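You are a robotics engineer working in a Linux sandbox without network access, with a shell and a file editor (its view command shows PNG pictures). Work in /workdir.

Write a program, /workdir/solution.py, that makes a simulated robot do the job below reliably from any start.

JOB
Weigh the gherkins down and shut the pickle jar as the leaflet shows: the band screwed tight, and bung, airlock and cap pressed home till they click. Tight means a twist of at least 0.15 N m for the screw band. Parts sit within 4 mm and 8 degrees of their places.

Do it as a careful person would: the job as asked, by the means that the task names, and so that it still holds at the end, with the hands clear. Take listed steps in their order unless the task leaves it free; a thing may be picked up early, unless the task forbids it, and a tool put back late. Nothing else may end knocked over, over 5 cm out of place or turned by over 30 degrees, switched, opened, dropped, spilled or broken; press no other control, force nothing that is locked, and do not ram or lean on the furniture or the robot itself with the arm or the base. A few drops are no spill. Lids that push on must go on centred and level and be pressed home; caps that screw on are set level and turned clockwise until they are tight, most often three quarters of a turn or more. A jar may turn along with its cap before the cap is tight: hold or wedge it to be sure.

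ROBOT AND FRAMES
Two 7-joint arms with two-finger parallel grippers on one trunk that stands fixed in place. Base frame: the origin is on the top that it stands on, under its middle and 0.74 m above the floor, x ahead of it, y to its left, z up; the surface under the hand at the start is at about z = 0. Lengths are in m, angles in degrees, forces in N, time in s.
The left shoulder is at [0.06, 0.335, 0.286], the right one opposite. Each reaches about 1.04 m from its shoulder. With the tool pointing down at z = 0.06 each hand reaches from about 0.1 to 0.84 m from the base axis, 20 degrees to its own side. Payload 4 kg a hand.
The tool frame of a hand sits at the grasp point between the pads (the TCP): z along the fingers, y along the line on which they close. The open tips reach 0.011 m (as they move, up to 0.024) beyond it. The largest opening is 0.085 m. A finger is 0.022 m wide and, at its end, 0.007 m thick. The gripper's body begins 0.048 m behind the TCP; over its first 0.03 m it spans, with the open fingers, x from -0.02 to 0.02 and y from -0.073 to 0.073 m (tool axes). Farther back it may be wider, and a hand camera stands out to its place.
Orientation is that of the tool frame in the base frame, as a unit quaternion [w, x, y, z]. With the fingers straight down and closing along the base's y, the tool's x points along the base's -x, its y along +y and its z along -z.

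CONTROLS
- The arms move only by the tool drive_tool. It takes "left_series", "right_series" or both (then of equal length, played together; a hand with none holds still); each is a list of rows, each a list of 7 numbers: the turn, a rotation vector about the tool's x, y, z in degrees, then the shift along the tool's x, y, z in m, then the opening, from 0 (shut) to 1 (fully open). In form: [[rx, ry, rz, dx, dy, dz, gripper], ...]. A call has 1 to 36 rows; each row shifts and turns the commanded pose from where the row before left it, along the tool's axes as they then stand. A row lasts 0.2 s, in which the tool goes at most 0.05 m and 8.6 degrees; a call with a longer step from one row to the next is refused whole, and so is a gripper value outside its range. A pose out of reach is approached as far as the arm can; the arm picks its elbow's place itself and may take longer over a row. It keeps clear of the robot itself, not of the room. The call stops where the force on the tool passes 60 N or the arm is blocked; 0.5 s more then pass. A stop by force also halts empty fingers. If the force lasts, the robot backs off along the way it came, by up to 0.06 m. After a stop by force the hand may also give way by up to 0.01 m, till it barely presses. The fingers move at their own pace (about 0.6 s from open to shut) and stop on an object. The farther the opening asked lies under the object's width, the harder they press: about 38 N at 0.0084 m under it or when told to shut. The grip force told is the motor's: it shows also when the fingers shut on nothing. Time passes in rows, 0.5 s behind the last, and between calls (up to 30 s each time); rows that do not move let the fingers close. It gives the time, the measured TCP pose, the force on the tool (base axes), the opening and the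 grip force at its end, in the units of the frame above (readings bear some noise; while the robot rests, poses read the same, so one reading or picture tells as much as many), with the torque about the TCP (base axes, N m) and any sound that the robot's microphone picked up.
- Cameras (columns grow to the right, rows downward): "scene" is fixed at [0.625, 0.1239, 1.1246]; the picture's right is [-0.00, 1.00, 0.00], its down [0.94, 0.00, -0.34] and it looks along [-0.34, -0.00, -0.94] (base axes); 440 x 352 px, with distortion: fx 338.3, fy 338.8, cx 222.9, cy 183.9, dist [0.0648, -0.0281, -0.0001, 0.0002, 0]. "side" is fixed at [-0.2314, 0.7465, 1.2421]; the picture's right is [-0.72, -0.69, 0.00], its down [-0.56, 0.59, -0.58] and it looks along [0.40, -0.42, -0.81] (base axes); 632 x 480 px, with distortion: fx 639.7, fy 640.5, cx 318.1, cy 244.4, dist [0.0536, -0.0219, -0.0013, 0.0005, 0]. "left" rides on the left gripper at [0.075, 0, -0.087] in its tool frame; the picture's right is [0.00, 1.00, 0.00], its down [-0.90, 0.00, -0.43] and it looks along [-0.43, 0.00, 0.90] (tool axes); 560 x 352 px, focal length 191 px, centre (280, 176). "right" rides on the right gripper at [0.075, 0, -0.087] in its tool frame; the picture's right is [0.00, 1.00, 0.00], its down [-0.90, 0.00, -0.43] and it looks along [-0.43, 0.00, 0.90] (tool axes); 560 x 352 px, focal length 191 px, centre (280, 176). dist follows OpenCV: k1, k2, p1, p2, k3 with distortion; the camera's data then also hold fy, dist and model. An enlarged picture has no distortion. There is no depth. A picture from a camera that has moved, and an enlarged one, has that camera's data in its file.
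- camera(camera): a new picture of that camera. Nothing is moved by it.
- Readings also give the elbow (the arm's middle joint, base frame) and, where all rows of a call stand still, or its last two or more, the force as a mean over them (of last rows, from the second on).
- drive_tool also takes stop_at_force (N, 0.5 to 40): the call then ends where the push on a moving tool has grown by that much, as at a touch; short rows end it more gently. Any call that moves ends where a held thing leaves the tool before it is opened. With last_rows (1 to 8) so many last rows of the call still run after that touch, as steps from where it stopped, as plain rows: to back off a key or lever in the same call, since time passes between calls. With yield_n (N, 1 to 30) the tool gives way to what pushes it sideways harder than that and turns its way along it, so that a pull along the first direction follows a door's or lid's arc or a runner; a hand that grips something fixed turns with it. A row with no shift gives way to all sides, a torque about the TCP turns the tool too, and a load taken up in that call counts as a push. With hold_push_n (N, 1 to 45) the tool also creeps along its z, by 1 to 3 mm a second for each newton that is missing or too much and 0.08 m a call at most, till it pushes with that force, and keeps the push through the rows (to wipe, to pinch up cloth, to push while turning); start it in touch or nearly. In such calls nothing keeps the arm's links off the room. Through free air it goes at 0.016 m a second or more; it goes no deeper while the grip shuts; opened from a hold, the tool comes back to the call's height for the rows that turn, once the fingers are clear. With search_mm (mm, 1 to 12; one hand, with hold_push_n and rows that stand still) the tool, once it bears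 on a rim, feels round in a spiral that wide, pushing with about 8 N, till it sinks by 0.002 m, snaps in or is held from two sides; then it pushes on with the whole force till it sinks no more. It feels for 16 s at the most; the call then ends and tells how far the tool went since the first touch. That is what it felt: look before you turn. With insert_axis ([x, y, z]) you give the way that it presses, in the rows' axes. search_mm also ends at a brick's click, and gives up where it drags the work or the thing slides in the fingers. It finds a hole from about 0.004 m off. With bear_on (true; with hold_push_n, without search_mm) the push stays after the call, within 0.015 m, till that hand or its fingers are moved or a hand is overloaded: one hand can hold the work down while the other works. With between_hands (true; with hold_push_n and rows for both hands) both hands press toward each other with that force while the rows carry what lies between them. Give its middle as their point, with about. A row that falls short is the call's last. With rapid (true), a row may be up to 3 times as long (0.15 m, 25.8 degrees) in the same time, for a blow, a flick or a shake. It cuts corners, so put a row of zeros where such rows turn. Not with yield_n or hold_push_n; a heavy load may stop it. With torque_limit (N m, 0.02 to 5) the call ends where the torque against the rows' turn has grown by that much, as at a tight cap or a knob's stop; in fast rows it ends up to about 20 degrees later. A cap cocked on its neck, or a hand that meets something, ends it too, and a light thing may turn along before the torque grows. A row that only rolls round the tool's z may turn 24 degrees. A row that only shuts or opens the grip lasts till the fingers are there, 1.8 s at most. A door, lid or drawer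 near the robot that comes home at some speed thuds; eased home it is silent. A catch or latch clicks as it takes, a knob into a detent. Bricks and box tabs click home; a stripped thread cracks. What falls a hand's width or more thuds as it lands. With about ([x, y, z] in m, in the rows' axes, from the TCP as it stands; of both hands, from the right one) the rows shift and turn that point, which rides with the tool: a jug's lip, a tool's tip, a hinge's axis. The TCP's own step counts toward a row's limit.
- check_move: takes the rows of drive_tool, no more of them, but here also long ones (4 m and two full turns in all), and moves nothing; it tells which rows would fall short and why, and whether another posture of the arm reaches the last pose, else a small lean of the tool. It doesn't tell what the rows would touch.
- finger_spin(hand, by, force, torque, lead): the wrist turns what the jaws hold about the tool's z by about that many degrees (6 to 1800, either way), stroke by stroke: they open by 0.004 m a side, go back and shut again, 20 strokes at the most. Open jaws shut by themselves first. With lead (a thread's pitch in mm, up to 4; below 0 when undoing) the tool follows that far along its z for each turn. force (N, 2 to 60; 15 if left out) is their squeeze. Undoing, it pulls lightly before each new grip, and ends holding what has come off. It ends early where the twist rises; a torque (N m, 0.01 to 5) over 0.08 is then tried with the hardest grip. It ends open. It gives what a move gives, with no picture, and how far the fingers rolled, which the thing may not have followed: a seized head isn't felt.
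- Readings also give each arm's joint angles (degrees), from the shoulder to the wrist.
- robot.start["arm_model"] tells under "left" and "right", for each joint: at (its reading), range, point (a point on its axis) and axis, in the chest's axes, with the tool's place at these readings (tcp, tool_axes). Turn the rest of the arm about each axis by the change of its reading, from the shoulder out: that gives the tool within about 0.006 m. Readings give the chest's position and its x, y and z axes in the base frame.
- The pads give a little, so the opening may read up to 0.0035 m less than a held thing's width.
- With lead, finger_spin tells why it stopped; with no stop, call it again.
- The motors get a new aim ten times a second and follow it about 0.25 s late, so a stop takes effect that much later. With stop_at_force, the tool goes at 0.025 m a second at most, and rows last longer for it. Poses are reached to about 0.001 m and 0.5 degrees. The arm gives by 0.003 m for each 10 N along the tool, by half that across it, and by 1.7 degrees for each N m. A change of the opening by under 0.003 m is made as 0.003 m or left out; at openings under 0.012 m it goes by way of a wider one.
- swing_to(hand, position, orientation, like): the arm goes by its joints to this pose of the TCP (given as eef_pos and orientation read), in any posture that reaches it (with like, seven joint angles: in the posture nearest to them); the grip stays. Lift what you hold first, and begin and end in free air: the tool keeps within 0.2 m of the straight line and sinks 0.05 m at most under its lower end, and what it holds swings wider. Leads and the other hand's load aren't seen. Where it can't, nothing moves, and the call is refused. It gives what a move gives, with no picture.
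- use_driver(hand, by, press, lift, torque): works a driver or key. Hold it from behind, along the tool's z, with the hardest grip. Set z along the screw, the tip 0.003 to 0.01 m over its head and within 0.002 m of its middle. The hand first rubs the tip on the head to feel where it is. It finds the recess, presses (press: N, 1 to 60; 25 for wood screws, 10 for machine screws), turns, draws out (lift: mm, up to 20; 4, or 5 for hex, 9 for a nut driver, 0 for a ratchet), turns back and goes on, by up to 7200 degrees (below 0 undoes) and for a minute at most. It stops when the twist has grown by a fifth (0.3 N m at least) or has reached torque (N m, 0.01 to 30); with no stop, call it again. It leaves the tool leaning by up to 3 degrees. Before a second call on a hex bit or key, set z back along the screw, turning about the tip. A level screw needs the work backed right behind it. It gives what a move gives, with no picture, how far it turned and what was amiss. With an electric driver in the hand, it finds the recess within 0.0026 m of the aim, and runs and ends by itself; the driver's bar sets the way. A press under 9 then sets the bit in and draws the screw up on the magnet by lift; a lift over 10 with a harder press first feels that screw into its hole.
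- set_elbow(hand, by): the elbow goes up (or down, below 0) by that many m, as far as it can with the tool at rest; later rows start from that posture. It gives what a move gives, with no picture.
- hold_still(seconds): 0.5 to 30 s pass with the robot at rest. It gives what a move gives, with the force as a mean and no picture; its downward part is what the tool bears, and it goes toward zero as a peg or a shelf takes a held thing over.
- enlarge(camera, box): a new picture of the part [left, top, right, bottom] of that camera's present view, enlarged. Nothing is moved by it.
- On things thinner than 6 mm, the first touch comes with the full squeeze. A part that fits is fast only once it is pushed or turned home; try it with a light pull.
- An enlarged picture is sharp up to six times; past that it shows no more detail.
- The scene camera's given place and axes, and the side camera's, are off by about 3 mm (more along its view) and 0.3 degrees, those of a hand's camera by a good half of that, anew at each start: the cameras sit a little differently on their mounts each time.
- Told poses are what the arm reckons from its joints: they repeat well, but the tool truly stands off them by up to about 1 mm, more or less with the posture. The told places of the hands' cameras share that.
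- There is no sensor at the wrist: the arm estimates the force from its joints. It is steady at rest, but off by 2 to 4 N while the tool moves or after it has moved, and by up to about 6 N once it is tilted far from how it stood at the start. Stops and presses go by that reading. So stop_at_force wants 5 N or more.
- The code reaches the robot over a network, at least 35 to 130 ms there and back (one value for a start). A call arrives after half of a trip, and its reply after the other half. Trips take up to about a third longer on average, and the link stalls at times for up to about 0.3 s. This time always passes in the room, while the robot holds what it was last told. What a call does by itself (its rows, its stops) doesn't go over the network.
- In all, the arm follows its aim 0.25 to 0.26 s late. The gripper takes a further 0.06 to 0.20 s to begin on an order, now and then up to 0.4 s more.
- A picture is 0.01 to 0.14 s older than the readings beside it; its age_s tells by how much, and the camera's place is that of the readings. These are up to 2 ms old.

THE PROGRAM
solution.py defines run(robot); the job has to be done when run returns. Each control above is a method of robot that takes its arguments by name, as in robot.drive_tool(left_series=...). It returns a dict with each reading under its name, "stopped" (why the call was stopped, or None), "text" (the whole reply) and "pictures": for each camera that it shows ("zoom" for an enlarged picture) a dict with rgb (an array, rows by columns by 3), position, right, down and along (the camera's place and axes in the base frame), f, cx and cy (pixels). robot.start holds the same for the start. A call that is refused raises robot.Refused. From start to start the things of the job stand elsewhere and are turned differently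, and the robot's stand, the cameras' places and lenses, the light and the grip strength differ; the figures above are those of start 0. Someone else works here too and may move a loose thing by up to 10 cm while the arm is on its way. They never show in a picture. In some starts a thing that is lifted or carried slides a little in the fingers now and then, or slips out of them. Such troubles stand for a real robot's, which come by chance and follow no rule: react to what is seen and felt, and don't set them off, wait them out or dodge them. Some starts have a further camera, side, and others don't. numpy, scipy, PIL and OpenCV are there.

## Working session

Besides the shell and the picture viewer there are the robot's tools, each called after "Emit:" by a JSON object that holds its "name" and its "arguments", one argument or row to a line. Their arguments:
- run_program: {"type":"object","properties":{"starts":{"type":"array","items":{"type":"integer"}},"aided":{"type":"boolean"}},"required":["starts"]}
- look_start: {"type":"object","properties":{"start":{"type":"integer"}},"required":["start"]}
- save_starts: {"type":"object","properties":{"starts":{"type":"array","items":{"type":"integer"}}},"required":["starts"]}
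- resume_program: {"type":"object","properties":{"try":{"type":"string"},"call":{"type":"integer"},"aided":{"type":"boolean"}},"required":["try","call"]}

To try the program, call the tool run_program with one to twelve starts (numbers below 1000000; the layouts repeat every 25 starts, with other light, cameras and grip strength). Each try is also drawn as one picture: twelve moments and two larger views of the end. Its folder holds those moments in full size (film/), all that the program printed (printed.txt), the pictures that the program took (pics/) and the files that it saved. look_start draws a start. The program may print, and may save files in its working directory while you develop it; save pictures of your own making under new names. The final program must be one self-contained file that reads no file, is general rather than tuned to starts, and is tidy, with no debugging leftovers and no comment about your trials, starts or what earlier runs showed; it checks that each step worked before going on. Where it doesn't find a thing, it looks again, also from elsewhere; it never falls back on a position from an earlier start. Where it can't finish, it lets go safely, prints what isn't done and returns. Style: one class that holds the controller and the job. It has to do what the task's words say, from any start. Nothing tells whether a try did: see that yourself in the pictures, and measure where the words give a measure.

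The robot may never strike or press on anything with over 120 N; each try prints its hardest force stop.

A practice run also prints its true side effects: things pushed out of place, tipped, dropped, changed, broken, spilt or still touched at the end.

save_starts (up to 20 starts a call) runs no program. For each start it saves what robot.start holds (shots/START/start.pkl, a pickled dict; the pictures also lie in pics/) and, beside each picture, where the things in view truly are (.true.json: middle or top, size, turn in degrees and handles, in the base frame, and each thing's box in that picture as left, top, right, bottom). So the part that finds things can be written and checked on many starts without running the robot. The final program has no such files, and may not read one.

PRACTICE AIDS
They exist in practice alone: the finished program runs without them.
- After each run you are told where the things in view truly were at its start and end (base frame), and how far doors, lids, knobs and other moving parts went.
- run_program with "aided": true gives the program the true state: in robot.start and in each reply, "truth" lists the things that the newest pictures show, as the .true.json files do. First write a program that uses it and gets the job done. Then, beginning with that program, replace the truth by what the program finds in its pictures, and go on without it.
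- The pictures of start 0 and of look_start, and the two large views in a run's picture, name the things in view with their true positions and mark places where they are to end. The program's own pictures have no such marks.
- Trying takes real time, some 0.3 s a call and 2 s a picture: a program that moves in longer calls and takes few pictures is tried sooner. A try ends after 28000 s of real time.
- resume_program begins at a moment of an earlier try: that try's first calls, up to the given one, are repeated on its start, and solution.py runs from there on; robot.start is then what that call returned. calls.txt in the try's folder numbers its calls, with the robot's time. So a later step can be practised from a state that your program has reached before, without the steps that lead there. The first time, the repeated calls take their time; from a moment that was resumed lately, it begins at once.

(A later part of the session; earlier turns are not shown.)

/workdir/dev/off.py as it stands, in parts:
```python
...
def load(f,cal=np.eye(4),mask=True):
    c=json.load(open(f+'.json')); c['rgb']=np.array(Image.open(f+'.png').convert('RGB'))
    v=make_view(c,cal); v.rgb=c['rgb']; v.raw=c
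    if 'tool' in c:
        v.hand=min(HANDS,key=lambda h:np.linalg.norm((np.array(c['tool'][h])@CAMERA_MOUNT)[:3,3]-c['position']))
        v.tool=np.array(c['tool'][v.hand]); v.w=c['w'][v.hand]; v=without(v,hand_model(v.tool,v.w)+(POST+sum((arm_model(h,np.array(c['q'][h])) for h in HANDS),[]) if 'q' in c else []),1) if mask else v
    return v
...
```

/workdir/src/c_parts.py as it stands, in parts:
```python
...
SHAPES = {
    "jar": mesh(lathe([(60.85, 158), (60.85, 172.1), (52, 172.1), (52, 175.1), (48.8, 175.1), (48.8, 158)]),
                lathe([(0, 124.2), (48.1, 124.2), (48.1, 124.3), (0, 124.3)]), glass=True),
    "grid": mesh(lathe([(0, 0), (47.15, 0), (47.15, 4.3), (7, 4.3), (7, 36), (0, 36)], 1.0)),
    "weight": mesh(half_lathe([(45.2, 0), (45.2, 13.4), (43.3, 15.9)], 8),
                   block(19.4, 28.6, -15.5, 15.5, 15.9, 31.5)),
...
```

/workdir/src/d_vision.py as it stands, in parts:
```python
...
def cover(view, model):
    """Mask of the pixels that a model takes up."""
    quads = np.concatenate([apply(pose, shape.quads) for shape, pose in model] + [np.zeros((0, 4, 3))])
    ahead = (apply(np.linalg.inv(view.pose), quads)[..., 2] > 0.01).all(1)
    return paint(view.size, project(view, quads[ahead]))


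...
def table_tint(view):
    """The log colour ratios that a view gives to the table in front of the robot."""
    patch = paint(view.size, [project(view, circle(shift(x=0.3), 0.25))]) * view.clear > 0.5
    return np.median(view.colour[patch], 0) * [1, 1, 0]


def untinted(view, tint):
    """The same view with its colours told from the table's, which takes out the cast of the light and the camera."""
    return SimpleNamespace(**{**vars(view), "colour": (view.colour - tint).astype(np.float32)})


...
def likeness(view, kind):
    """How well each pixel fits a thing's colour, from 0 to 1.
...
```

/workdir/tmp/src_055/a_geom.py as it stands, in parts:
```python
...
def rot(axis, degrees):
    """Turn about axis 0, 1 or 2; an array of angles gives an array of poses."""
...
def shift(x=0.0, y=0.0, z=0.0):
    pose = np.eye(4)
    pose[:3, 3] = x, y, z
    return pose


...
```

```bash
cd /workdir; tmp/lg.sh 059_start12 138 156 a | cut -c1-170; cat src/d_vision.py
```

```text
 138        . drive r (342.1,-120.1,171.0 y-89 t179.2) F [1.4 0.7 1.2] w32.0/38 STOP Mz0.18
 138    = feel right -> 0.003641 (340.2,-102.1,129.7 y-88 t0.1)
 138   = lower weight 2 -> True 
 139      . drive r (342.1,-120.1,170.9 y-89 t179.2) F [1.7 1.  0.7] w32.0/20  Mz0.16
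 140      . drive r (342.1,-120.1,170.9 y-89 t179.2) F [1.5 1.2 0.8] w36.4/0  Mz0.16
 141      . drive r (341.5,-120.5,221.6 y-89 t179.2) F [-1.9  1.1  0.6] w36.4/0  Mz0.08
 142       . drive r (341.5,-120.6,221.2 y-89 t179.2) F [-1.9  1.1  0.5] w85.3/0  Mz0.09
 143       . swing r (338.8,-51.5,242.0 y-89 t179.2) F [ 0.6  0.8 -0.3] w85.3/0  [ 44  16   2 100  -1  64 135]
 145        f v145 [1.0, 1.0, 0.5, 0.0, 0.0, 0.0] su 0.76 [-0.2  0.1  0.7  0.   0.   0. ]
 145    = sight -> True (339.4,-100.8,0.0 y0 t0.0)T(340,-100,88 f0 y-90 t0)
 145       f v145 [2.0, 2.0, 2.0, 2.0, 2.0, 3.0] su 0.70 [ 0.4  0.1 -2.8  1.2  0.4 -0.4]
 146       . swing r (299.7,-33.2,345.1 y-60 t179.8) F [-0.8  1.2 -1.6] w85.3/0  [ 49  10   2  89   0  81 112]
 148        f v148 [1.0, 1.0, 0.5, 0.0, 0.0, 0.0] su 0.79 [ 0.5 -0.5  1.2  0.   0.   0. ]
 148    = sight -> True (339.9,-101.3,0.0 y0 t0.0)T(340,-100,88 f0 y-90 t0)
 148       f v148 [2.0, 2.0, 2.0, 2.0, 2.0, 3.0] su 0.67 [ 1.3 -1.4 -0.6 -0.6 -1.3 -1.7]
 148   = inspect right weight 2 -> None T(341,-72,146 f130 y93 t0) T(342,-129,146 f130 y-88 t0)
 148   { find_fallen weight 2
 149       . drive r (299.9,-33.2,344.7 y-60 t179.9) F [-0.7  1.3 -1.7] w85.3/0  Mz0.03
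 150       . swing r (296.9,-100.9,288.0 y-0 t179.9) F [-0.1  1.7 -0.9] w85.3/0  [ 39   5   5 105   0  70  45]
 152       c weight 2 [(0.13, [348.0, -100.0]), (0.12, [350.0, -97.0])]
 152       f v152 [4.0, 4.0, 8.0, 10.0, 10.0, 10.0] su 0.54 [-1.9  1.6  7.7 -1.7  5.8 -2. ]
 152       f v152 [2.0, 2.0, 4.0, 4.0, 4.0, 4.0] su 0.56 [ 0.2  0.5  1.1 -1.8  0.7 -0.2]
 152       f v152 [4.0, 4.0, 8.0, 10.0, 10.0, 10.0] su 0.57 [ 0.6 -1.  -4.4 -3.2  8.1  7. ]
 152       f v152 [2.0, 2.0, 4.0, 4.0, 4.0, 4.0] su 0.59 [-0.1 -0.2 -0.9  0.1  0.5  0. ]
 152       f v152 [4.0, 4.0, 8.0, 10.0, 10.0, 10.0] su 0.78 [  5.3   8.5  11.4  -0.1 -11.9  15.4]
 152       f v152 [2.0, 2.0, 4.0, 4.0, 4.0, 4.0] su 0.77 [ 0.3 -0.1  0.6 -0.3  0.2  0.5]
 152       f v152 [4.0, 4.0, 8.0, 10.0, 10.0, 10.0] su 0.46 [ -0.9   3.3   9.8   7.7 -12.2  -7.1]
 152       f v152 [2.0, 2.0, 4.0, 4.0, 4.0, 4.0] su 0.52 [ 1.8  0.2  2.2 -0.4 -3.2  0.4]
 152       f v152 [4.0, 4.0, 8.0, 10.0, 10.0, 10.0] su 0.71 [ 2.9  8.6 -5.9  5.2 -0.3 12.1]
 152       f v152 [2.0, 2.0, 4.0, 4.0, 4.0, 4.0] su 0.64 [ 1.1  0.2 -1.8  1.8 -2.2 -1.7]
 152       f v152 [4.0, 4.0, 8.0, 10.0, 10.0, 10.0] su 0.69 [-4.5  0.3 -5.4  3.4  2.2 -0.1]
 152       f v152 [2.0, 2.0, 4.0, 4.0, 4.0, 4.0] su 0.71 [-0.5 -0.1 -1.1  0.8  1.1 -0.9]
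 152       f v152 [4.0, 4.0, 8.0, 10.0, 10.0, 10.0] su 0.50 [ -0.3   0.6  -2.   -6.8 -10.9  -3.7]
 152       f v152 [2.0, 2.0, 4.0, 4.0, 4.0, 4.0] su 0.53 [-0.  -0.2  0.2 -0.5 -0.2 -0.3]
 152       f v152 [4.0, 4.0, 8.0, 10.0, 10.0, 10.0] su 0.43 [ 2.3 -0.5 -3.  -2.  -0.3 -6.2]
 152       f v152 [2.0, 2.0, 4.0, 4.0, 4.0, 4.0] su 0.50 [-0.  -0.1 -0.3 -0.4  0.3 -0.4]
 152       f v152 [4.0, 4.0, 8.0, 10.0, 10.0, 10.0] su 0.60 [ 1.4 -1.9  0.7 -0.1 13.5  7. ]
 152       f v152 [2.0, 2.0, 4.0, 4.0, 4.0, 4.0] su 0.63 [ 0.4 -0.2 -0.9  0.2  1.2  0.7]
 152       f v152 [4.0, 4.0, 8.0, 10.0, 10.0, 10.0] su 0.44 [-3.9  4.2 -1.1  4.9  5.8 -3.3]
 152       f v152 [2.0, 2.0, 4.0, 4.0, 4.0, 4.0] su 0.49 [-0.1  0.1  0.3 -0.2 -0.2 -0.3]
 152       f v152 [4.0, 4.0, 8.0, 10.0, 10.0, 10.0] su 0.52 [-3.7 -1.6 -2.6  3.7  4.1  0.9]
 152       f v152 [2.0, 2.0, 4.0, 4.0, 4.0, 4.0] su 0.53 [-0.  -0.2 -0.6 -0.   0.1  0. ]
 152       f v152 [4.0, 4.0, 8.0, 10.0, 10.0, 10.0] su 0.72 [-1.7  0.7 -4.8  5.  -2.1  4.9]
 152       f v152 [2.0, 2.0, 4.0, 4.0, 4.0, 4.0] su 0.72 [-0.  -0.1 -0.3  0.1 -1.   0.2]
 152       f v152 [4.0, 4.0, 8.0, 10.0, 10.0, 10.0] su 0.50 [ 0.1  0.5 -5.3 -2.8 -8.3 -4.1]
 152       f v152 [2.0, 2.0, 4.0, 4.0, 4.0, 4.0] su 0.46 [-0.   0.1 -0.5  0.6  0.4  0. ]
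 152       f v152 [4.0, 4.0, 8.0, 10.0, 10.0, 10.0] su 0.39 [-1.6 -2.   3.9  9.7 -2.5 -1.8]
 152       f v152 [2.0, 2.0, 4.0, 4.0, 4.0, 4.0] su 0.44 [ 0.5  0.3  1.   0.5 -1.   0.9]
 152       f v152 [4.0, 4.0, 8.0, 10.0, 10.0, 10.0] su 0.53 [-1.4 -1.1 -6.8 -3.  -0.9 -6.8]
 152       f v152 [2.0, 2.0, 4.0, 4.0, 4.0, 4.0] su 0.52 [-0.3 -0.2 -1.  -0.  -0.4 -0.3]
 152       f v152 [4.0, 4.0, 8.0, 10.0, 10.0, 10.0] su 0.43 [ 1.4 -0.8 -4.3 -3.5 -1.  -5. ]
 152       f v152 [2.0, 2.0, 4.0, 4.0, 4.0, 4.0] su 0.41 [-0.5 -0.2 -0.7 -0.2 -0.  -1. ]
 152       f v152 [4.0, 4.0, 8.0, 10.0, 10.0, 10.0] su 0.38 [ 3.6  5.6 -5.2 -5.8  2.3 -1.2]
 152       f v152 [2.0, 2.0, 4.0, 4.0, 4.0, 4.0] su 0.40 [ 0.1  0.1 -0.  -0.  -0.1  0.3]
 152       f v152 [4.0, 4.0, 8.0, 10.0, 10.0, 10.0] su 0.47 [-0.2 -4.2  2.7 11.2  2.1 -7. ]
 152       f v152 [2.0, 2.0, 4.0, 4.0, 4.0, 4.0] su 0.44 [-0.  -0.1  0.2  0.3 -0.1 -0.5]
 152       f v152 [4.0, 4.0, 8.0, 10.0, 10.0, 10.0] su 0.58 [-0.2 -1.   5.2 -5.8  2.3 -4.7]
 152       f v152 [2.0, 2.0, 4.0, 4.0, 4.0, 4.0] su 0.60 [-0.1  0.   0.5 -0.6  0.4 -0.1]
 152       f v152 [4.0, 4.0, 8.0, 10.0, 10.0, 10.0] su 0.50 [ -0.5  -1.8  -5.   -1.5  15.1 -10.9]
 152       f v152 [2.0, 2.0, 4.0, 4.0, 4.0, 4.0] su 0.50 [ 0.4 -1.3 -1.5  3.1  0.8  1. ]
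 152       f v152 [4.0, 4.0, 8.0, 10.0, 10.0, 10.0] su 0.63 [-2.5 -1.1  5.4 -2.5  9.6 -2.5]
 152       f v152 [2.0, 2.0, 4.0, 4.0, 4.0, 4.0] su 0.64 [ 0.   0.3  0.4  1.5  0.6 -0.8]
 152       f v152 [4.0, 4.0, 8.0, 10.0, 10.0, 10.0] su 0.44 [-2.7 -5.   3.9  8.8  1.2  1.2]
 152       f v152 [2.0, 2.0, 4.0, 4.0, 4.0, 4.0] su 0.45 [-0.2 -0.1  0.1  0.6  0.2  0.1]
 152       f v152 [4.0, 4.0, 8.0, 10.0, 10.0, 10.0] su 0.38 [ 1.3  4.9  1.6  4.7 -4.6 -8. ]
 152       f v152 [2.0, 2.0, 4.0, 4.0, 4.0, 4.0] su 0.40 [ 0.   0.4  1.   0.4 -0.4 -0.6]
 152       f v152 [4.0, 4.0, 8.0, 10.0, 10.0, 10.0] su 0.47 [ 1.7  3.6 -6.6 -2.5 -1.4 -3. ]
 152       f v152 [2.0, 2.0, 4.0, 4.0, 4.0, 4.0] su 0.46 [ 0.  -0.1 -0.   0.3 -0.6 -0.3]
 152       f v152 [4.0, 4.0, 8.0, 10.0, 10.0, 10.0] su 0.46 [ 4.5  2.8 -5.5  8.1  1.2  0.3]
 152       f v152 [2.0, 2.0, 4.0, 4.0, 4.0, 4.0] su 0.47 [ 0.2  0.1 -0.1  0.8  0.1  0.2]
 152       f v152 [4.0, 4.0, 8.0, 10.0, 10.0, 10.0] su 0.60 [-2.3 -1.7  4.5  7.6  3.9 -2.3]
 152       f v152 [2.0, 2.0, 4.0, 4.0, 4.0, 4.0] su 0.61 [-0.   0.   0.1  0.6  0.3 -0.3]
 152       f v152 [4.0, 4.0, 8.0, 10.0, 10.0, 10.0] su 0.39 [  5.    4.5 -13.2  -1.3  -2.1   1.3]
 152       f v152 [2.0, 2.0, 4.0, 4.0, 4.0, 4.0] su 0.41 [ 0.2 -0.3 -1.4  0.1 -0.3  0.3]
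 152       f v152 [4.0, 4.0, 8.0, 10.0, 10.0, 10.0] su 0.37 [-0.6 -0.9 -1.2 -3.8  2.6  2.2]
 152       f v152 [2.0, 2.0, 4.0, 4.0, 4.0, 4.0] su 0.39 [-0.1 -0.  -0.1 -0.2  0.   0.1]
 152       f v152 [4.0, 4.0, 8.0, 10.0, 10.0, 10.0] su 0.64 [ 0.1 -2.7 -2.7 -2.3 -3.4 11.4]
 152       f v152 [2.0, 2.0, 4.0, 4.0, 4.0, 4.0] su 0.66 [ 0.  -0.1 -0.6 -0.3 -0.4  0.6]
 152       f v152 [4.0, 4.0, 8.0, 10.0, 10.0, 10.0] su 0.41 [ 2.   2.9  2.6  5.9 -3.  -7.8]
 152       f v152 [2.0, 2.0, 4.0, 4.0, 4.0, 4.0] su 0.40 [ 0.5 -0.1  1.   0.2 -1.2 -0.5]
 152       c weight 2 [(0.16, [340.0, -101.0]), (0.13, [342.0, -100.0])]
 152       f v152 [4.0, 4.0, 8.0, 10.0, 10.0, 10.0] su 0.57 [ 2.9 -1.   1.  -3.  -4.4  4.6]
 152       f v152 [2.0, 2.0, 4.0, 4.0, 4.0, 4.0] su 0.57 [0.2 0.  0.3 0.1 0.1 0.2]
 152       f v152 [4.0, 4.0, 8.0, 10.0, 10.0, 10.0] su 0.68 [-0.3  1.5 -5.8 -3.1  0.1  2.8]
 152       f v152 [2.0, 2.0, 4.0, 4.0, 4.0, 4.0] su 0.71 [-0.2 -0.2 -0.8 -0.1  0.2 -0.1]
 152       f v152 [4.0, 4.0, 8.0, 10.0, 10.0, 10.0] su 0.57 [ 2.2 -0.3 -3.3 -4.5  1.1  3.3]
 152       f v152 [2.0, 2.0, 4.0, 4.0, 4.0, 4.0] su 0.63 [ 0.5  0.1 -0.4 -0.7  1.5 -0.4]
 152       f v152 [4.0, 4.0, 8.0, 10.0, 10.0, 10.0] su 0.59 [  3.7  -1.4 -14.3  -4.    1.    0.9]
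 152       f v152 [2.0, 2.0, 4.0, 4.0, 4.0, 4.0] su 0.70 [ 0.4 -0.6 -1.6 -0.  -0.8  0.6]
 152       f v152 [4.0, 4.0, 8.0, 10.0, 10.0, 10.0] su 0.65 [  1.6  -0.7 -10.5  -1.9  -4.4   4.3]
 152       f v152 [2.0, 2.0, 4.0, 4.0, 4.0, 4.0] su 0.71 [ 0.1 -0.5 -1.7  0.1 -0.2  1.1]
 152       f v152 [4.0, 4.0, 8.0, 10.0, 10.0, 10.0] su 0.63 [ 3.7  1.2 -0.1 -7.9 -7.5  3.5]
 152       f v152 [2.0, 2.0, 4.0, 4.0, 4.0, 4.0] su 0.66 [ 0.3  0.1  0.1  0.2 -0.9  0. ]
 152       f v152 [4.0, 4.0, 8.0, 10.0, 10.0, 10.0] su 0.41 [ 1.6 -2.9 -0.6  3.9 -9.9  3.1]
 152       f v152 [2.0, 2.0, 4.0, 4.0, 4.0, 4.0] su 0.45 [ 0.3 -0.2 -0.1  0.6 -1.3  0.7]
 152       f v152 [4.0, 4.0, 8.0, 10.0, 10.0, 10.0] su 0.70 [  4.3  -2.1 -11.6   3.   -2.4   2.5]
 152       f v152 [2.0, 2.0, 4.0, 4.0, 4.0, 4.0] su 0.69 [ 0.2 -0.3 -1.6  0.9  0.1  0.6]
 152       f v152 [4.0, 4.0, 8.0, 10.0, 10.0, 10.0] su 0.48 [ 2.7 -0.9 -2.4  2.7  2.9  3.3]
 152       f v152 [2.0, 2.0, 4.0, 4.0, 4.0, 4.0] su 0.49 [ 0.5 -0.2 -0.4 -0.2  0.3  0.7]
 152       f v152 [4.0, 4.0, 8.0, 10.0, 10.0, 10.0] su 0.68 [ 2.8  2.2  0.1  2.9 -4.9 -2.6]
 152       f v152 [2.0, 2.0, 4.0, 4.0, 4.0, 4.0] su 0.61 [ 0.   0.1  1.5 -0.7  1.   0.1]
 152       f v152 [4.0, 4.0, 8.0, 10.0, 10.0, 10.0] su 0.54 [ 2.2  0.8 -5.5 -5.5  7.5 -0.1]
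 152       f v152 [2.0, 2.0, 4.0, 4.0, 4.0, 4.0] su 0.52 [ 0.1  0.1 -0.1 -1.3 -0.2 -0.2]
 152       f v152 [4.0, 4.0, 8.0, 10.0, 10.0, 10.0] su 0.59 [ 7.2 -1.5 -9.  -7.6  5.5  5.3]
 152       f v152 [2.0, 2.0, 4.0, 4.0, 4.0, 4.0] su 0.63 [ 0.5 -0.2 -0.7 -0.6  0.8  1. ]
 152       f v152 [4.0, 4.0, 8.0, 10.0, 10.0, 10.0] su 0.55 [  2.7   3.9  -1.1  -6.5 -12.   -5.9]
 152       f v152 [2.0, 2.0, 4.0, 4.0, 4.0, 4.0] su 0.56 [-0.2  0.2  0.1 -0.6 -1.   0.1]
 152       f v152 [4.0, 4.0, 8.0, 10.0, 10.0, 10.0] su 0.56 [-0.8  3.6 -4.7  1.8 -0.6 -4.8]
 152       f v152 [2.0, 2.0, 4.0, 4.0, 4.0, 4.0] su 0.56 [-0.4  0.1 -0.2 -0.3 -0.  -0.9]
 152       f v152 [4.0, 4.0, 8.0, 10.0, 10.0, 10.0] su 0.52 [ 2.3  0.2 -4.4 -5.7 -5.6 -0.8]
 152       f v152 [2.0, 2.0, 4.0, 4.0, 4.0, 4.0] su 0.60 [ 0.2 -0.4 -0.7 -0.4 -0.3  0.6]
 152       f v152 [4.0, 4.0, 8.0, 10.0, 10.0, 10.0] su 0.43 [ 1.7 -1.4  4.1  8.1  1.   2.9]
 152       f v152 [2.0, 2.0, 4.0, 4.0, 4.0, 4.0] su 0.46 [ 0.1  0.1 -0.3 -1.5 -0.6 -0.6]
 152       f v152 [4.0, 4.0, 8.0, 10.0, 10.0, 10.0] su 0.50 [ 0.9 -0.8 -3.4  0.9 -4.1 -8.7]
 152       f v152 [2.0, 2.0, 4.0, 4.0, 4.0, 4.0] su 0.49 [-0.1 -0.1 -0.3  0.2  0.  -0.3]
 152       f v152 [4.0, 4.0, 8.0, 10.0, 10.0, 10.0] su 0.56 [-2.   4.8 -4.4  4.2  0.1 -4. ]
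 152       f v152 [2.0, 2.0, 4.0, 4.0, 4.0, 4.0] su 0.56 [-0.1  0.2  0.   0.4  0.5 -0.5]
 152       f v152 [4.0, 4.0, 8.0, 10.0, 10.0, 10.0] su 0.49 [  0.5   0.6  -5.2  -4.    4.  -13.9]
 152       f v152 [2.0, 2.0, 4.0, 4.0, 4.0, 4.0] su 0.50 [-0.2 -0.1 -1.  -0.6  0.5 -0.1]
 152       f v152 [4.0, 4.0, 8.0, 10.0, 10.0, 10.0] su 0.38 [ 2.3 -1.1 -5.1 -8.9  0.4  2.8]
 152       f v152 [2.0, 2.0, 4.0, 4.0, 4.0, 4.0] su 0.40 [-0.2 -0.2 -1.2 -1.  -0.7  0.4]
 152       f v152 [4.0, 4.0, 8.0, 10.0, 10.0, 10.0] su 0.38 [ 5.3 -0.6  2.3 -4.6 -1.8 -1.1]
 152       f v152 [2.0, 2.0, 4.0, 4.0, 4.0, 4.0] su 0.42 [ 0.9 -0.   0.5 -0.1 -1.   0.9]
 152       f v152 [4.0, 4.0, 8.0, 10.0, 10.0, 10.0] su 0.56 [  5.4  -0.5  -5.1 -11.8   6.7  -0.3]
 152       f v152 [2.0, 2.0, 4.0, 4.0, 4.0, 4.0] su 0.56 [ 0.3 -0.3 -0.2 -0.9 -0.1  1. ]
 152       f v152 [4.0, 4.0, 8.0, 10.0, 10.0, 10.0] su 0.44 [ 1.3  3.7 -4.8  5.8  2.4 -9.2]
 152       f v152 [2.0, 2.0, 4.0, 4.0, 4.0, 4.0] su 0.43 [ 0.1  0.2  0.3  0.7  0.6 -0.3]
 152       f v152 [4.0, 4.0, 8.0, 10.0, 10.0, 10.0] su 0.40 [-0.7 -0.8  0.1  2.1 -5.1 -9.8]
 152       f v152 [2.0, 2.0, 4.0, 4.0, 4.0, 4.0] su 0.44 [-0.4  0.1 -0.1  0.1 -0.8 -0.6]
 152       f v152 [4.0, 4.0, 8.0, 10.0, 10.0, 10.0] su 0.41 [ 0.9  0.6 -4.6  1.6 -2.5 -9.8]
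 152       f v152 [2.0, 2.0, 4.0, 4.0, 4.0, 4.0] su 0.46 [-0.6 -0.2 -1.1  0.9 -0.8 -0.6]
 152       f v152 [4.0, 4.0, 8.0, 10.0, 10.0, 10.0] su 0.41 [-0.4 -0.5 -2.9 -1.8 10.6  3.7]
 152       f v152 [2.0, 2.0, 4.0, 4.0, 4.0, 4.0] su 0.45 [-0.1 -0.2 -0.8  0.2  1.1 -0.1]
 152       f v152 [4.0, 4.0, 8.0, 10.0, 10.0, 10.0] su 0.43 [-1.3 -1.6  7.8  4.2  7.6 -2.2]
 152       f v152 [2.0, 2.0, 4.0, 4.0, 4.0, 4.0] su 0.43 [-0.1  0.1  0.6 -0.2  0.1  0.1]
 152       f v152 [4.0, 4.0, 8.0, 10.0, 10.0, 10.0] su 0.60 [ 2.3  1.5 -4.3 -2.2 -2.8 -4.4]
 152       f v152 [2.0, 2.0, 4.0, 4.0, 4.0, 4.0] su 0.56 [-0.   0.  -0.2  0.2 -0.3 -0.3]
 152       f v152 [4.0, 4.0, 8.0, 10.0, 10.0, 10.0] su 0.46 [  0.9   1.2   0.4 -17.2  -2.8  -3. ]
 152       f v152 [2.0, 2.0, 4.0, 4.0, 4.0, 4.0] su 0.47 [ 0.3 -0.1  0.5 -2.1 -0.1 -0. ]
 152       f v152 [4.0, 4.0, 8.0, 10.0, 10.0, 10.0] su 0.48 [ 4.5 -1.9 -5.3  6.6 -7.  -0.8]
 152       f v152 [2.0, 2.0, 4.0, 4.0, 4.0, 4.0] su 0.49 [-0.1 -0.6 -0.4  2.3 -0.6 -0. ]
 152    { search weight 2 .
 153        . drive r (296.9,-100.8,287.9 y-0 t179.9) F [-0.1  1.7 -1.1] w85.3/0  Mz-0.09
 154        . swing r (322.4,-112.6,384.3 y30 t179.9) F [-0.5  2.4 -0.4] w85.3/0  [35  4  5 88  0 88 10]


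# ---------------------------------------------------------------- seeing
# A model is a list of (shape, pose).

def make_view(picture, correction):
    """A picture with its camera, a smoothed grey scale for each colour and its log colour ratios."""
    pose = shift(*picture["position"])
    pose[:3, :3] = np.array([picture["right"], picture["down"], picture["along"]]).T
    rgb = np.asarray(picture["rgb"], np.float32)
    smooth = cv2.GaussianBlur(rgb, (0, 0), 1.0) + 8
    red, green, blue = np.moveaxis(smooth, -1, 0)
    bright = smooth.max(2)
    return SimpleNamespace(
        pose=pose @ correction, size=rgb.shape[1::-1], clear=np.ones_like(bright),
        lens=np.array([[picture["f"], 0, picture["cx"] - 0.5], [0, picture["f"], picture["cy"] - 0.5], [0, 0, 1]]),
        tone=cv2.GaussianBlur(16 * np.sqrt(rgb), (0, 0), 0.9),
        colour=np.log(np.dstack([red / green, blue / green, bright / np.median(bright)])))


def project(view, points):
    seen = apply(np.linalg.inv(view.pose), points) @ view.lens.T
    return seen[..., :2] / np.maximum(seen[..., 2:], 0.001)


def paint(size, polygons):
    mask = np.zeros(size[::-1], np.float32)
    for polygon in np.round(16 * np.clip(polygons, -20000, 20000)).astype(np.int32):
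        cv2.fillConvexPoly(mask, polygon, 1.0, shift=4)
    return mask


def cover(view, model):
    """Mask of the pixels that a model takes up."""
    quads = np.concatenate([apply(pose, shape.quads) for shape, pose in model] + [np.zeros((0, 4, 3))])
    ahead = (apply(np.linalg.inv(view.pose), quads)[..., 2] > 0.01).all(1)
    return paint(view.size, project(view, quads[ahead]))


def without(view, model, margin=3):
    """The same view with a model's pixels left out."""
    blocked = cv2.dilate(cover(view, model), np.ones((2 * margin + 1,) * 2))
    return SimpleNamespace(**{**vars(view), "clear": view.clear * (1 - blocked)})


def table_tint(view):
    """The log colour ratios that a view gives to the table in front of the robot."""
    patch = paint(view.size, [project(view, circle(shift(x=0.3), 0.25))]) * view.clear > 0.5
    return np.median(view.colour[patch], 0) * [1, 1, 0]
< truncated lines 194-203 >
... view.colour[..., 1], (0, 0), 0.8)
    return SimpleNamespace(**{**vars(view), "tone": np.dstack([2.5 * view.tone, 900 * warmth])})


def sample(image, pixels):
    """Values of an image at rows of points; zero outside it."""
    return cv2.remap(image, np.clip(pixels, -9, 9999).astype(np.float32), None, cv2.INTER_LINEAR)


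def likeness(view, kind):
    """How well each pixel fits a thing's colour, from 0 to 1.

    The clear cup only greys the bluish table round about, and paper has blank patches, unlike the speckled floor.
    """
    if kind == "cup":
        warmth = view.colour[..., 0] - view.colour[..., 1]
        window = 2 * int(min(0.06 * view.lens[0, 0] / view.pose[2, 3], 120)) + 1
        ground = cv2.medianBlur(np.clip(128 + 200 * warmth, 0, 255).astype(np.uint8), window) / np.float32(200) - 0.64
        return np.clip(np.minimum((warmth - ground) / 0.08, (0.4 - warmth + ground) / 0.1), 0, 1) * (ground < 0.2)
    *typical, hue_spread, light_spread = COLOURS[kind]
    off = (view.colour - typical) / [hue_spread, hue_spread, light_spread]
    misfit = 0.5 * (off ** 2).sum(2)
    if kind == "leaflet":
        bright = view.colour[..., 2]
        grain = cv2.blur(np.abs(bright - cv2.blur(bright, (7, 7))), (9, 9))
        misfit += (cv2.erode(grain, np.ones((25, 25))) / 0.015) ** 2
    return np.exp(-misfit).astype(np.float32)


def hidden(eye, points, model):
    """Which points lie behind the opaque shapes of a model."""
    rays = points - eye
    behind = np.zeros(len(points), bool)
    for shape, pose in model:
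        if shape.glass:
            continue
        quads, normals = apply(pose, shape.quads) - eye, shape.normals @ np.linalg.inv(pose[:3, :3])
        height = (quads[:, 0] * normals).sum(1)
        quads, normals, height = quads[height < 0], normals[height < 0], height[height < 0]
        crossing = height / np.minimum(rays @ normals.T, -1e-12)
        hit = crossing < 1 - 0.6 * MM / np.linalg.norm(rays, axis=1, keepdims=True)
        for i in range(4):
            hit &= rays @ np.cross(quads[:, i - 1], quads[:, i]).T <= 1e-15
        behind |= hit.any(1)
    return behind


def visible_edges(view, model):
    """Points on the edges that the camera sees, their normals in the picture, and weights."""
    eye = view.pose[:3, 3]
    ends, weights = [], []
    for shape, pose in model:
        facing = ((apply(np.linalg.inv(pose), eye) - shape.quads[:, 0]) * shape.normals).sum(1) > 0
        first, second = facing[shape.edges[:, 2]], facing[shape.edges[:, 3]]
        chosen = (first != second) | (shape.crease & (first | shape.glass))
        ends.append(apply(pose, shape.corners[shape.edges[chosen, :2]]))
        weights.append(np.where(first != second, 1.0, 0.4)[chosen])
    ends, weights = np.concatenate(ends), np.concatenate(weights)
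    along = np.diff(project(view, ends), axis=1)[:, 0]
    length = np.clip(np.linalg.norm(along, axis=1), 1e-6, 600)
    total = np.cumsum(length)
    marks = np.arange(0, total[-1], max(4.0, total[-1] / 1600))
    edge = np.searchsorted(total, marks)
    points = ends[edge, 1] + ((total[edge] - marks) / length[edge])[:, None] * (ends[edge, 0] - ends[edge, 1])
    normals = along[edge, ::-1] * [1, -1] / (np.linalg.norm(along[edge], axis=1, keepdims=True) + 1e-9)
    pixels, weights = project(view, points), weights[edge]
    keep = sample(view.clear, pixels[None])[0] > 0.99
    keep[keep] = ~hidden(eye, points[keep], model)
    outline = keep & (weights == 1)
    if outline.any():
        keep &= outline | (cKDTree(pixels[outline]).query(pixels)[0] > 4)
    return points[keep], normals[keep], weights[keep]


def edge_profiles(view, pixels, normals, reach):
    """Edge strength across each normal, pixel by pixel, and how clearly that edge runs the right way."""
    steps = pixels[:, None] + np.arange(-reach - 1, reach + 2)[:, None] * normals[:, None]
    sideways = normals[:, None, ::-1] * [1.5, -1.5]
    rows = [sample(view.tone, steps + side * sideways) for side in (-1, 0, 1)]
    middle = sum(rows) / 3
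    seen = sample(cv2.erode(view.clear, np.ones((5, 5)), borderValue=0), steps)[:, 1:-1] > 0.99
    across = seen * np.linalg.norm(middle[:, 2:] - middle[:, :-2], axis=2) / 2
    aslant = np.linalg.norm(rows[2] - rows[0], axis=2)[:, 1:-1] / 3
    return across, np.maximum(across - 1.5 * aslant, 0) / (across + 3)


def nearest_edges(strength, clarity, width):
    """For each profile, the offset of the best edge near its middle, and how clear that edge is."""
    offsets = np.arange(strength.shape[1]) - strength.shape[1] // 2
    peak = (strength >= np.roll(strength, 1, 1)) & (strength > np.roll(strength, -1, 1))
    peak[:, [0, -1]] = False
    merit = peak * clarity * strength ** 0.25 * np.exp(-0.5 * (offsets / width) ** 2)
    row, best = np.arange(len(merit)), np.clip(merit.argmax(1), 1, len(offsets) - 2)
    before, top, after = (strength[row, best + i] for i in (-1, 0, 1))
    fine = np.clip(0.5 * (before - after) / np.minimum(before - 2 * top + after, -1e-6), -0.5, 0.5)
    return offsets[best] + fine, (peak * clarity)[row, best]


def fit(views, model, frame, doubt):
    """The motion that lays a model's edges on those of the pictures, and the share of them found.

    doubt gives how far the model may be off along (in millimetres) and about the axes of frame. A random
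    search that narrows step by step finds the right edges, and least squares then settle on them.
    """
    doubt = np.array(doubt, float) * ([MM] * 3 + [1] * 3)
    random = np.random.default_rng(0)
    state, support = np.zeros(6), 0.0

    def motion(value):
        return frame @ screw(value * doubt) @ np.linalg.inv(frame)

    for spread in (1.0, 0.4, 0.0, 0.0):
        moved = motion(state)
        nudges = [motion(state + 0.01 * unit) @ np.linalg.inv(moved) for unit in np.eye(6)]
        edges, slope, weights = [], [], []
        for view in views:
            points, normals, weight = visible_edges(view, [(shape, moved @ pose) for shape, pose in model])
            if len(points) >= 20:
                pixels = project(view, points)
                edges.append((view, pixels, normals))
                weights.append(weight)
                slope.append(np.stack([((project(view, apply(nudge, points)) - pixels) * normals).sum(1) / 0.01
                                       for nudge in nudges], 1))
        if not edges:
            return moved, 0.0
        slope, weights = np.concatenate(slope), np.concatenate(weights)
        typical = spread * np.sqrt((slope ** 2).sum(1).mean())
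        reach = int(np.clip(4 * typical, 5, 120))
        strength, clarity = np.concatenate([edge_profiles(*edge, reach) for edge in edges], 1).astype(np.float32)
        step = np.zeros(6)
        if spread:
            scatter = spread * np.eye(6)
            for blur in np.geomspace(max(typical / 5, 1), 1, 7):
                soft = cv2.GaussianBlur(clarity, (2 * int(3 * blur) + 1, 1), blur) * np.sqrt(blur)
                tries = step + random.normal(size=(600, 6)) @ scatter.T
                landing = np.clip(np.round(tries @ slope.T).astype(int) + reach, 0, 2 * reach)
                score = soft[np.arange(len(slope)), landing] @ weights / weights.sum()
                best = tries[np.argsort(0.004 * ((state + tries) ** 2).sum(1) - score)[:30]]
                step = best[:8].mean(0)
                scatter = np.linalg.cholesky(1.5 * np.cov(best.T) + 1e-5 * np.eye(6))
        else:
            offset, clear = nearest_edges(strength, clarity, 2.0)
            for _ in range(8):
                miss = offset - slope @ step
                trust = 0.2 * weights * clear / (1 + (miss / 0.8) ** 2)
                step += np.linalg.solve(slope.T @ (trust[:, None] * slope) + np.eye(6),
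                                        slope.T @ (trust * miss) - state - step)
            support = ((clear > 0.15) & (np.abs(offset - slope @ step) < 1.5)) @ weights / weights.sum()
        state = state + step
    return motion(state), support


def refine(view, kind, pose, doubt):
    """A thing's pose fitted to a view, and the share of its edges that were found."""
    view = heightened(view) if kind in ("jar", "cup") else view
    motion, support = fit([view], [(SHAPES[kind], pose)], shift(*apply(pose, MIDDLES[kind])), doubt)
    return motion @ pose, support


def best_fit(view, kind, fits):
    """Of these poses and their supports, the pose that a view bears out best, if well enough; else None."""
    pose, support = max(fits, default=(None, 0),
                        key=lambda found: found[1] ** 2 * visible_edges(view, [(SHAPES[kind], found[0])])[2].sum())
    return pose if support > LEAST_SUPPORT else None


def coloured(view, kind, pose):
    """Whether a view shows a part's colour where this pose puts it; the clear cup has none to show."""
    inside = cover(view, [(SHAPES[kind], pose)]) * view.clear
    return kind == "cup" or (likeness(view, kind) * inside).sum() > 0.2 * inside.sum()


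def direction_field(image):
    """Edges as vectors at twice their angle, so that both signs of an edge count alike, and their power."""
    dx, dy = (cv2.Sobel(image, cv2.CV_32F, *order, scale=0.125).reshape(*image.shape[:2], -1)
              for order in ((1, 0), (0, 1)))
    return np.dstack([(dx * dx - dy * dy).sum(2), (2 * dx * dy).sum(2)]), (dx * dx + dy * dy).sum(2)


def from_above(views, kind, corner, size, pitch, height):
    """Edge directions, colour likeness and the number of views, over a level plane."""
    total = np.zeros((size[1], size[0], 4), np.float32)
    plane = np.array([[pitch, 0, corner[0]], [0, pitch, corner[1]], [0, 0, height], [0, 0, 1]])
    for view in views:
        mapping = view.lens @ np.linalg.inv(view.pose)[:3] @ plane
        tone, like, seen = (cv2.warpPerspective(layer, mapping, size, flags=cv2.INTER_LINEAR | cv2.WARP_INVERSE_MAP)
                            for layer in (view.tone, likeness(view, kind), view.clear))
        depth = mapping[2, 0] * np.arange(size[0]) + mapping[2, 1] * np.arange(size[1])[:, None] + mapping[2, 2]
        seen = cv2.erode(seen, np.ones((5, 5))) * (depth > 0.02)
        field, power = direction_field(cv2.GaussianBlur(tone, (0, 0), 1.0))
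        total += np.dstack([field / (power + 4)[..., None], like, np.ones_like(like)]) * seen[..., None]
    total[..., :3] /= np.maximum(total[..., 3:], 1)
    return cv2.split(total)


def match(layer, stamp):
    return cv2.filter2D(layer, -1, stamp, borderType=cv2.BORDER_CONSTANT)


def peaks(scores, turns, radius):
    """The four highest scores of a map that lie a radius apart, each with its column and row and its turn."""
    scores = scores.copy()
    for _ in range(4):
        row, column = np.unravel_index(scores.argmax(), scores.shape)
        yield float(scores[row, column]), np.array([column, row]), turns[row, column]
        cv2.circle(scores, (int(column), int(row)), radius, 0, -1)


def spot(views, kind, rest, middle, half, pitch, floor=0.0):
    """Likely places of a thing that rests in one way, best first, as (score, pose).

    The pictures are laid flat on the level of its outline, and outline and colour are matched there. The outline
    is taken from straight above, but for a single view, as that sees it in the middle.
    """
    pose, level, period = rest
    size = tuple(int(2 * extent / pitch) for extent in half)
    corner = np.array(middle[:2]) - half
    *field, like, _ = from_above(views, kind, corner, size, pitch, floor + level)
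    quads = apply(pose, (BRINE if kind == "jar" else SHAPES[kind]).quads)
    ray = views[0].pose[:3, 3] - [*middle[:2], floor + level] if len(views) == 1 else np.array([0, 0, 1])
    parallax = (level - quads[..., 2:]) * ray[:2] / ray[2]
    radius = int((np.linalg.norm(quads[..., :2], axis=2) + np.linalg.norm(parallax, axis=2)).max() / pitch) + 6
    best, turn = np.zeros(size[::-1], np.float32), np.zeros(size[::-1])
    for yaw in np.arange(0, period, min(np.degrees(4 / radius) + 1, 10)) if period else [0]:
        stamp = paint((2 * radius + 1,) * 2, (apply(rot(2, yaw), quads)[..., :2] + parallax) / pitch + radius)
        edges, power = direction_field(cv2.GaussianBlur(stamp, (0, 0), 1.2))
        line_score = sum(match(field[i], edges[..., i] / power.sum()) for i in (0, 1))
        around = cv2.dilate(stamp, np.ones((11, 11))) - cv2.dilate(stamp, np.ones((5, 5)))
        fill_score = match(like, stamp / stamp.sum() - 0.7 * around / around.sum())
        score = np.maximum(line_score, 0) * np.sqrt(np.maximum(fill_score, 0))
        turn[score > best] = yaw
        best = np.maximum(best, score)
    return [(score, shift(*(corner + pitch * place), floor) @ rot(2, yaw) @ pose)
            for score, place, yaw in peaks(best, turn, int(0.7 * radius))]


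def spot_leaflet(views):
    """Score and pose of the leaflet: a leaning sheet of paper that faces the robot, with edges all round it."""
    pitch, corner, size, radius = 0.008, np.array([0.0, -0.7]), (140, 175), 38
    places = corner + pitch * np.dstack(np.meshgrid(np.arange(size[0]), np.arange(size[1])))
    across = np.arange(-0.256, 0.26, 0.004)
    levels = []
    for up in (-0.025, 0.02, 0.08, 0.15, 0.22, 0.275, 0.32):
        points = apply(LEAFLET_FACE, np.c_[across, 0 * across + up, 0 * across])
        inside = (np.abs(across) < 0.21) & (0 < up < 0.297)
        like = from_above(views, "leaflet", corner, size, pitch, max(points[0, 2], 0))[2]
        levels.append((points, np.where(inside, 1.0, -1.5), like))
    best, turn = np.zeros(size[::-1], np.float32), np.zeros(size[::-1])
    for yaw in range(0, 360, 3):
        score = np.zeros_like(best)
        for points, votes, like in levels:
            stamp = np.zeros((2 * radius + 1,) * 2, np.float32)
            columns, rows = np.round(apply(rot(2, yaw), points)[:, :2] / pitch + radius).astype(int).T
            np.add.at(stamp, (rows, columns), votes / (4 * len(across)))
            score += match(like, stamp)
        score *= places @ rot(2, yaw)[:2, 1] > 0.2
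        turn[score > best] = yaw
        best = np.maximum(best, score)
    found = []
    for score, place, yaw in peaks(best, turn, 8):
        pose = shift(*(corner + pitch * place)) @ rot(2, yaw)
        motion, support = fit(views, [(SHAPES["leaflet"], pose)], pose, (15, 15, 0, 0, 0, 3))
        found.append((np.sqrt(score * support), motion @ pose))
    return max(found, key=itemgetter(0))


def gherkin_heading(view, jar):
    """Direction in which the gherkins lie at the surface of the brine."""
    size, pitch = 160, 0.0005
    along, across, *_ = from_above([view], "jar", jar[:2, 3] - size * pitch / 2, (size, size), pitch, 0.126)
    inside = cv2.circle(np.zeros((size, size), np.uint8), (size // 2, size // 2), size // 2, 1, -1) > 0
    field = along[inside] + 1j * across[inside]
    mean = field.sum()
    for _ in range(5):
        mean = (field * np.exp(-0.5 * (np.angle(field / mean) / 0.5) ** 2)).sum()
    return np.degrees(np.angle(mean)) / 2 + 90
```

```bash
cd /workdir; cat dev/off.py; cat tmp/cs.py; cat tmp/ov.py; cat tmp/tb.py
```

```text
for _f in('a_geom','b_mesh','c_parts','d_vision'): exec(open(f'/workdir/src/{_f}.py').read())
import json,glob,time,os
from PIL import Image
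np.set_printoptions(precision=2,suppress=True,linewidth=170)
NAMES={'pressing grid':'grid','rubber seal':'seal','jar lid':'lid','screw band':'band','rubber bung':'bung','airlock cup':'cup','airlock float':'float','airlock cap':'cap','seal holder':'cross','airlock holder':'rack','pickle jar':'jar','leaflet':'leaflet','marble weight':'weight'}
def load(f,cal=np.eye(4),mask=True):
    c=json.load(open(f+'.json')); c['rgb']=np.array(Image.open(f+'.png').convert('RGB'))
    v=make_view(c,cal); v.rgb=c['rgb']; v.raw=c
    if 'tool' in c:
        v.hand=min(HANDS,key=lambda h:np.linalg.norm((np.array(c['tool'][h])@CAMERA_MOUNT)[:3,3]-c['position']))
        v.tool=np.array(c['tool'][v.hand]); v.w=c['w'][v.hand]; v=without(v,hand_model(v.tool,v.w)+(POST+sum((arm_model(h,np.array(c['q'][h])) for h in HANDS),[]) if 'q' in c else []),1) if mask else v
    return v
def true_pose(t):
    k=NAMES[t['name']]; P=shift(*t['centre'][:2],max(0,t['foot_top_z'][0]))@rot(2,t['yaw'])
    return k,(P@shift(x=-0.0265) if k=='weight' else P)
def draw(v,model,scale=2,crop=None,mask=False):
    im=cv2.resize(v.rgb,None,fx=scale,fy=scale,interpolation=cv2.INTER_CUBIC)
    P,n,w=visible_edges(v,model); uv=(project(v,P)+0.5)*scale-0.5
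    for u,a in zip(uv,w): cv2.circle(im,(int(u[0]*16),int(u[1]*16)),12,(255,0,255) if a==1 else (0,255,255),-1,cv2.LINE_AA,4)
    if mask:
        c,_=cv2.findContours(cv2.resize(1-v.clear,None,fx=scale,fy=scale).astype(np.uint8),cv2.RETR_LIST,1); cv2.drawContours(im,c,-1,(255,255,0))
    if crop and len(uv):
        c=((uv.min(0)+uv.max(0))/2).astype(int); x=int(np.clip(c[0]-crop[0]//2,0,im.shape[1]-crop[0])); y=int(np.clip(c[1]-crop[1]//2,0,im.shape[0]-crop[1])); im=im[y:y+crop[1],x:x+crop[0]]
    return im
def sheet(ims,cols,name='m'):
    h,w=max(i.shape[0] for i in ims),max(i.shape[1] for i in ims); M=np.zeros((h*((len(ims)+cols-1)//cols),w*cols,3),np.uint8)
    for k,i in enumerate(ims): M[k//cols*h:k//cols*h+i.shape[0],k%cols*w:k%cols*w+i.shape[1]]=i
    Image.fromarray(M).save(f'/workdir/tmp/{name}.png')
import sys,re,pickle
exec(open('/workdir/dev/off.py').read())
R={}
for d in sorted(glob.glob('/workdir/runs/056_*')):
    tint=pickle.load(open(sorted(glob.glob(d+'/state*.pkl'))[0],'rb'))['tint']
    for l in open(d+'/log.txt'):
        m=re.search(r'^ *(\d+) += (inspect|measure) (\w+) (\w+).*?-> (?:True )?\(([-\d.]+),([-\d.]+),([-\d.]+) y(\S+) t([\d.]+)',l)
        s=re.search(r'^ *(\d+) += sight -> True \(([-\d.]+),([-\d.]+)',l)
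        if not m and not s: continue
        n=(m or s).group(1)
        if not os.path.exists(f'{d}/v{n}.json'): continue
        c=json.load(open(f'{d}/v{n}.json')); v=untinted(load(f'{d}/v{n}',np.array(c['cal'])),tint[c['camera']])
        if m:
            kind=m.group(4)
            if float(m.group(9))>10: continue
            pose=shift(*[float(m.group(i))/1e3 for i in(5,6,7)])@rot(2,float(m.group(8))); key=(kind,m.group(2))
        else:
            if not c['held']: continue
            kind=kind_of(c['held'][0]); pose=shift(float(s.group(2))/1e3,float(s.group(3))/1e3,SEATS[kind].home); key=(kind,'absent')
            v=without(v,[(SHAPES[kind],v.tool@np.array(c['held'][1]))])
        if kind=='cup': continue
        mask=cover(v,[(SHAPES[kind],pose)])*v.clear>0.5
        if mask.sum(): R.setdefault(key,[]).append(likeness(v,kind)[mask].mean())
for k in sorted(R): print(k,len(R[k]),np.percentile(R[k],[0,10,50,90,100]))
# usage: ov.py run cols scale n1 n2 ... : overlays held + built models
exec(open('/workdir/dev/off.py').read())
import sys
run=sys.argv[1]; cols=int(sys.argv[2]); sc=float(sys.argv[3]); ims=[]
for n in sys.argv[4:]:
    raw=n.endswith('r'); n=n.rstrip('r')
    c=json.load(open(f'/workdir/runs/{run}/v{n}.json'))
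    v=load(f'/workdir/runs/{run}/v{n}',np.array(c['cal']))
    m=[]
    if c['held']: m=[(SHAPES[kind_of(c['held'][0])],v.tool@np.array(c['held'][1]))]
    else: m=[(SHAPES[kind_of(k)],np.array(p)) for k,p in c['built'].items() if k in('lid','band','bung','cup','cap') or 'lid' not in c['built']]
    im=cv2.resize(v.rgb,None,fx=sc,fy=sc,interpolation=cv2.INTER_CUBIC) if raw else draw(v,m,sc)
    cv2.putText(im,n,(4,16),0,0.6,(255,255,0),2); ims.append(im)
sheet(ims,cols)
import sys
exec(open('/workdir/dev/off.py').read())
exec(open('/workdir/src/e_job.py').read())
def tipped2(kind, angle, side=0):
    pose = rot(1, angle) @ rot(2, side) @ shift(*-MIDDLES[kind])
    return shift(z=-apply(pose, SHAPES[kind].corners)[:, 2].min()) @ pose
def tumbles(kind):
    sides = {"weight": range(0, 360, 45), "band": range(0, 180, 45)}.get(kind, [0])
    poses = [tipped2(kind, angle, side) for angle in (20, 45, 70, 90, 110, 135, 160) for side in sides]+[tipped2(kind,0),tipped2(kind,180)]
    return [(pose, apply(pose, MIDDLES[kind])[2], 360) for pose in poses]
ims=[]
for a in sys.argv[1:]:
    run,n,name=a.split(':'); name=name.replace('_',' '); kind=kind_of(name)
    c=json.load(open(f'/workdir/runs/{run}/v{n}.json'))
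    v=load(f'/workdir/runs/{run}/v{n}',np.array(c['cal']))
    w=np.exp(v.colour[...,:2]); 
    tint=np.array([*np.median(v.colour[...,:2].reshape(-1,2),0),0]) if run<'05' else None
    if tint is None:
        import pickle
        st=sorted(glob.glob(f'/workdir/runs/{run}/state*.pkl'))[0]; tint=pickle.load(open(st,'rb'))['tint'][c['camera']]
    v=untinted(v,tint)
    j=PickleJarJob.__new__(PickleJarJob); j.loose={k:np.array(p) for k,p in c['loose'].items()}; j.built={k:np.array(p) for k,p in c['built'].items()}
    middle=apply(j.loose[name],MIDDLES[kind]); t0=time.time()
    G=j.candidates([v],name,tumbles(kind),middle,(0.09,0.09),0.0015); t1=time.time()
    out=[]
    for sc,g in G[:14]:
        pose=g
        for doubt in((4,4,8,10,10,10),(2,2,4,4,4,4)):
            frame=shift(*(apply(pose,MIDDLES[kind])-v.pose[:3,3]))@v.pose
            m,su=fit([v],[(SHAPES[kind],pose)],frame,doubt); pose=m@pose
        merit=su**2*visible_edges(v,[(SHAPES[kind],pose)])[2].sum()
        out.append((merit,su,pose))
        print(' %.2f lean0 %.0f -> su %.2f merit %.0f'%(sc,lean(g),su,merit),apply(pose,MIDDLES[kind])*1e3,'lean %.0f low %.1f'%(lean(pose),apply(pose,SHAPES[kind].corners)[:,2].min()*1e3))
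    print(a,t1-t0,time.time()-t1,[(t['centre'],t['tilt']) for t in c['truth'] if NAMES[t['name']]==kind])
    ims.append(draw(v,[(SHAPES[kind],max(out,key=itemgetter(0))[2])],1))
sheet(ims,2)
```

```bash
cd /workdir; cat > tmp/t1.py <<'E'
exec(open('/workdir/dev/off.py').read())
d='/workdir/runs/059_start12'
for n in (145,148):
    c=json.load(open(f'{d}/v{n}.json')); v=load(f'{d}/v{n}',np.array(c['cal']))
    w=load(f'{d}/v'+sorted([os.path.basename(f)[1:-5] for f in glob.glob(d+'/v*.json') if json.load(open(f))['camera']=='right'],key=int)[1]); tint=table_tint(w)
    pose=shift(.3402,-.1021,.13)@rot(2,-88)
    for t in (0.0,tint):
        u=untinted(v,t); inside=cover(u,[(SHAPES['weight'],pose)])*u.clear
        print(n,t,(likeness(u,'weight')*inside).sum()/inside.sum(),np.median(u.colour[inside>0.5],0))
E
python tmp/t1.py; python tmp/cs.py
```

```text
145 0.0 0.09224421 [ 0.02 -0.02 -0.22]
145 [-0.12  0.09 -0.  ] 0.8193309 [ 0.15 -0.1  -0.22]
148 0.0 0.088479035 [ 0.02 -0.01 -0.11]
148 [-0.12  0.09 -0.  ] 0.7970434 [ 0.14 -0.1  -0.11]
('band', 'absent') 11 [0.01 0.01 0.01 0.01 0.02]
('band', 'inspect') 44 [0.59 0.64 0.71 0.77 0.81]
('band', 'measure') 13 [0.43 0.45 0.75 0.79 0.82]
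('bung', 'absent') 21 [0.03 0.03 0.04 0.08 0.09]
('bung', 'measure') 13 [0.62 0.66 0.75 0.8  0.82]
('cap', 'absent') 11 [0. 0. 0. 0. 0.]
('cap', 'measure') 11 [0.44 0.55 0.7  0.74 0.77]
('float', 'absent') 11 [0. 0. 0. 0. 0.]
('float', 'inspect') 11 [0.35 0.48 0.55 0.65 0.68]
('float', 'measure') 11 [0.55 0.57 0.6  0.69 0.77]
('grid', 'absent') 12 [0.   0.   0.01 0.05 0.2 ]
('grid', 'inspect') 12 [0.61 0.62 0.7  0.76 0.78]
('grid', 'measure') 12 [0.6  0.67 0.71 0.78 0.79]
('lid', 'absent') 11 [0.06 0.06 0.08 0.12 0.12]
('lid', 'inspect') 11 [0.55 0.66 0.81 0.88 0.91]
('lid', 'measure') 11 [0.75 0.76 0.85 0.9  0.9 ]
('seal', 'absent') 11 [0. 0. 0. 0. 0.]
('seal', 'inspect') 12 [0.58 0.66 0.76 0.8  0.8 ]
('seal', 'measure') 13 [0.54 0.59 0.7  0.77 0.77]
('weight', 'absent') 24 [0.09 0.1  0.31 0.46 0.54]
('weight', 'inspect') 22 [0.67 0.68 0.76 0.82 0.88]
('weight', 'measure') 26 [0.46 0.53 0.71 0.81 0.86]
```

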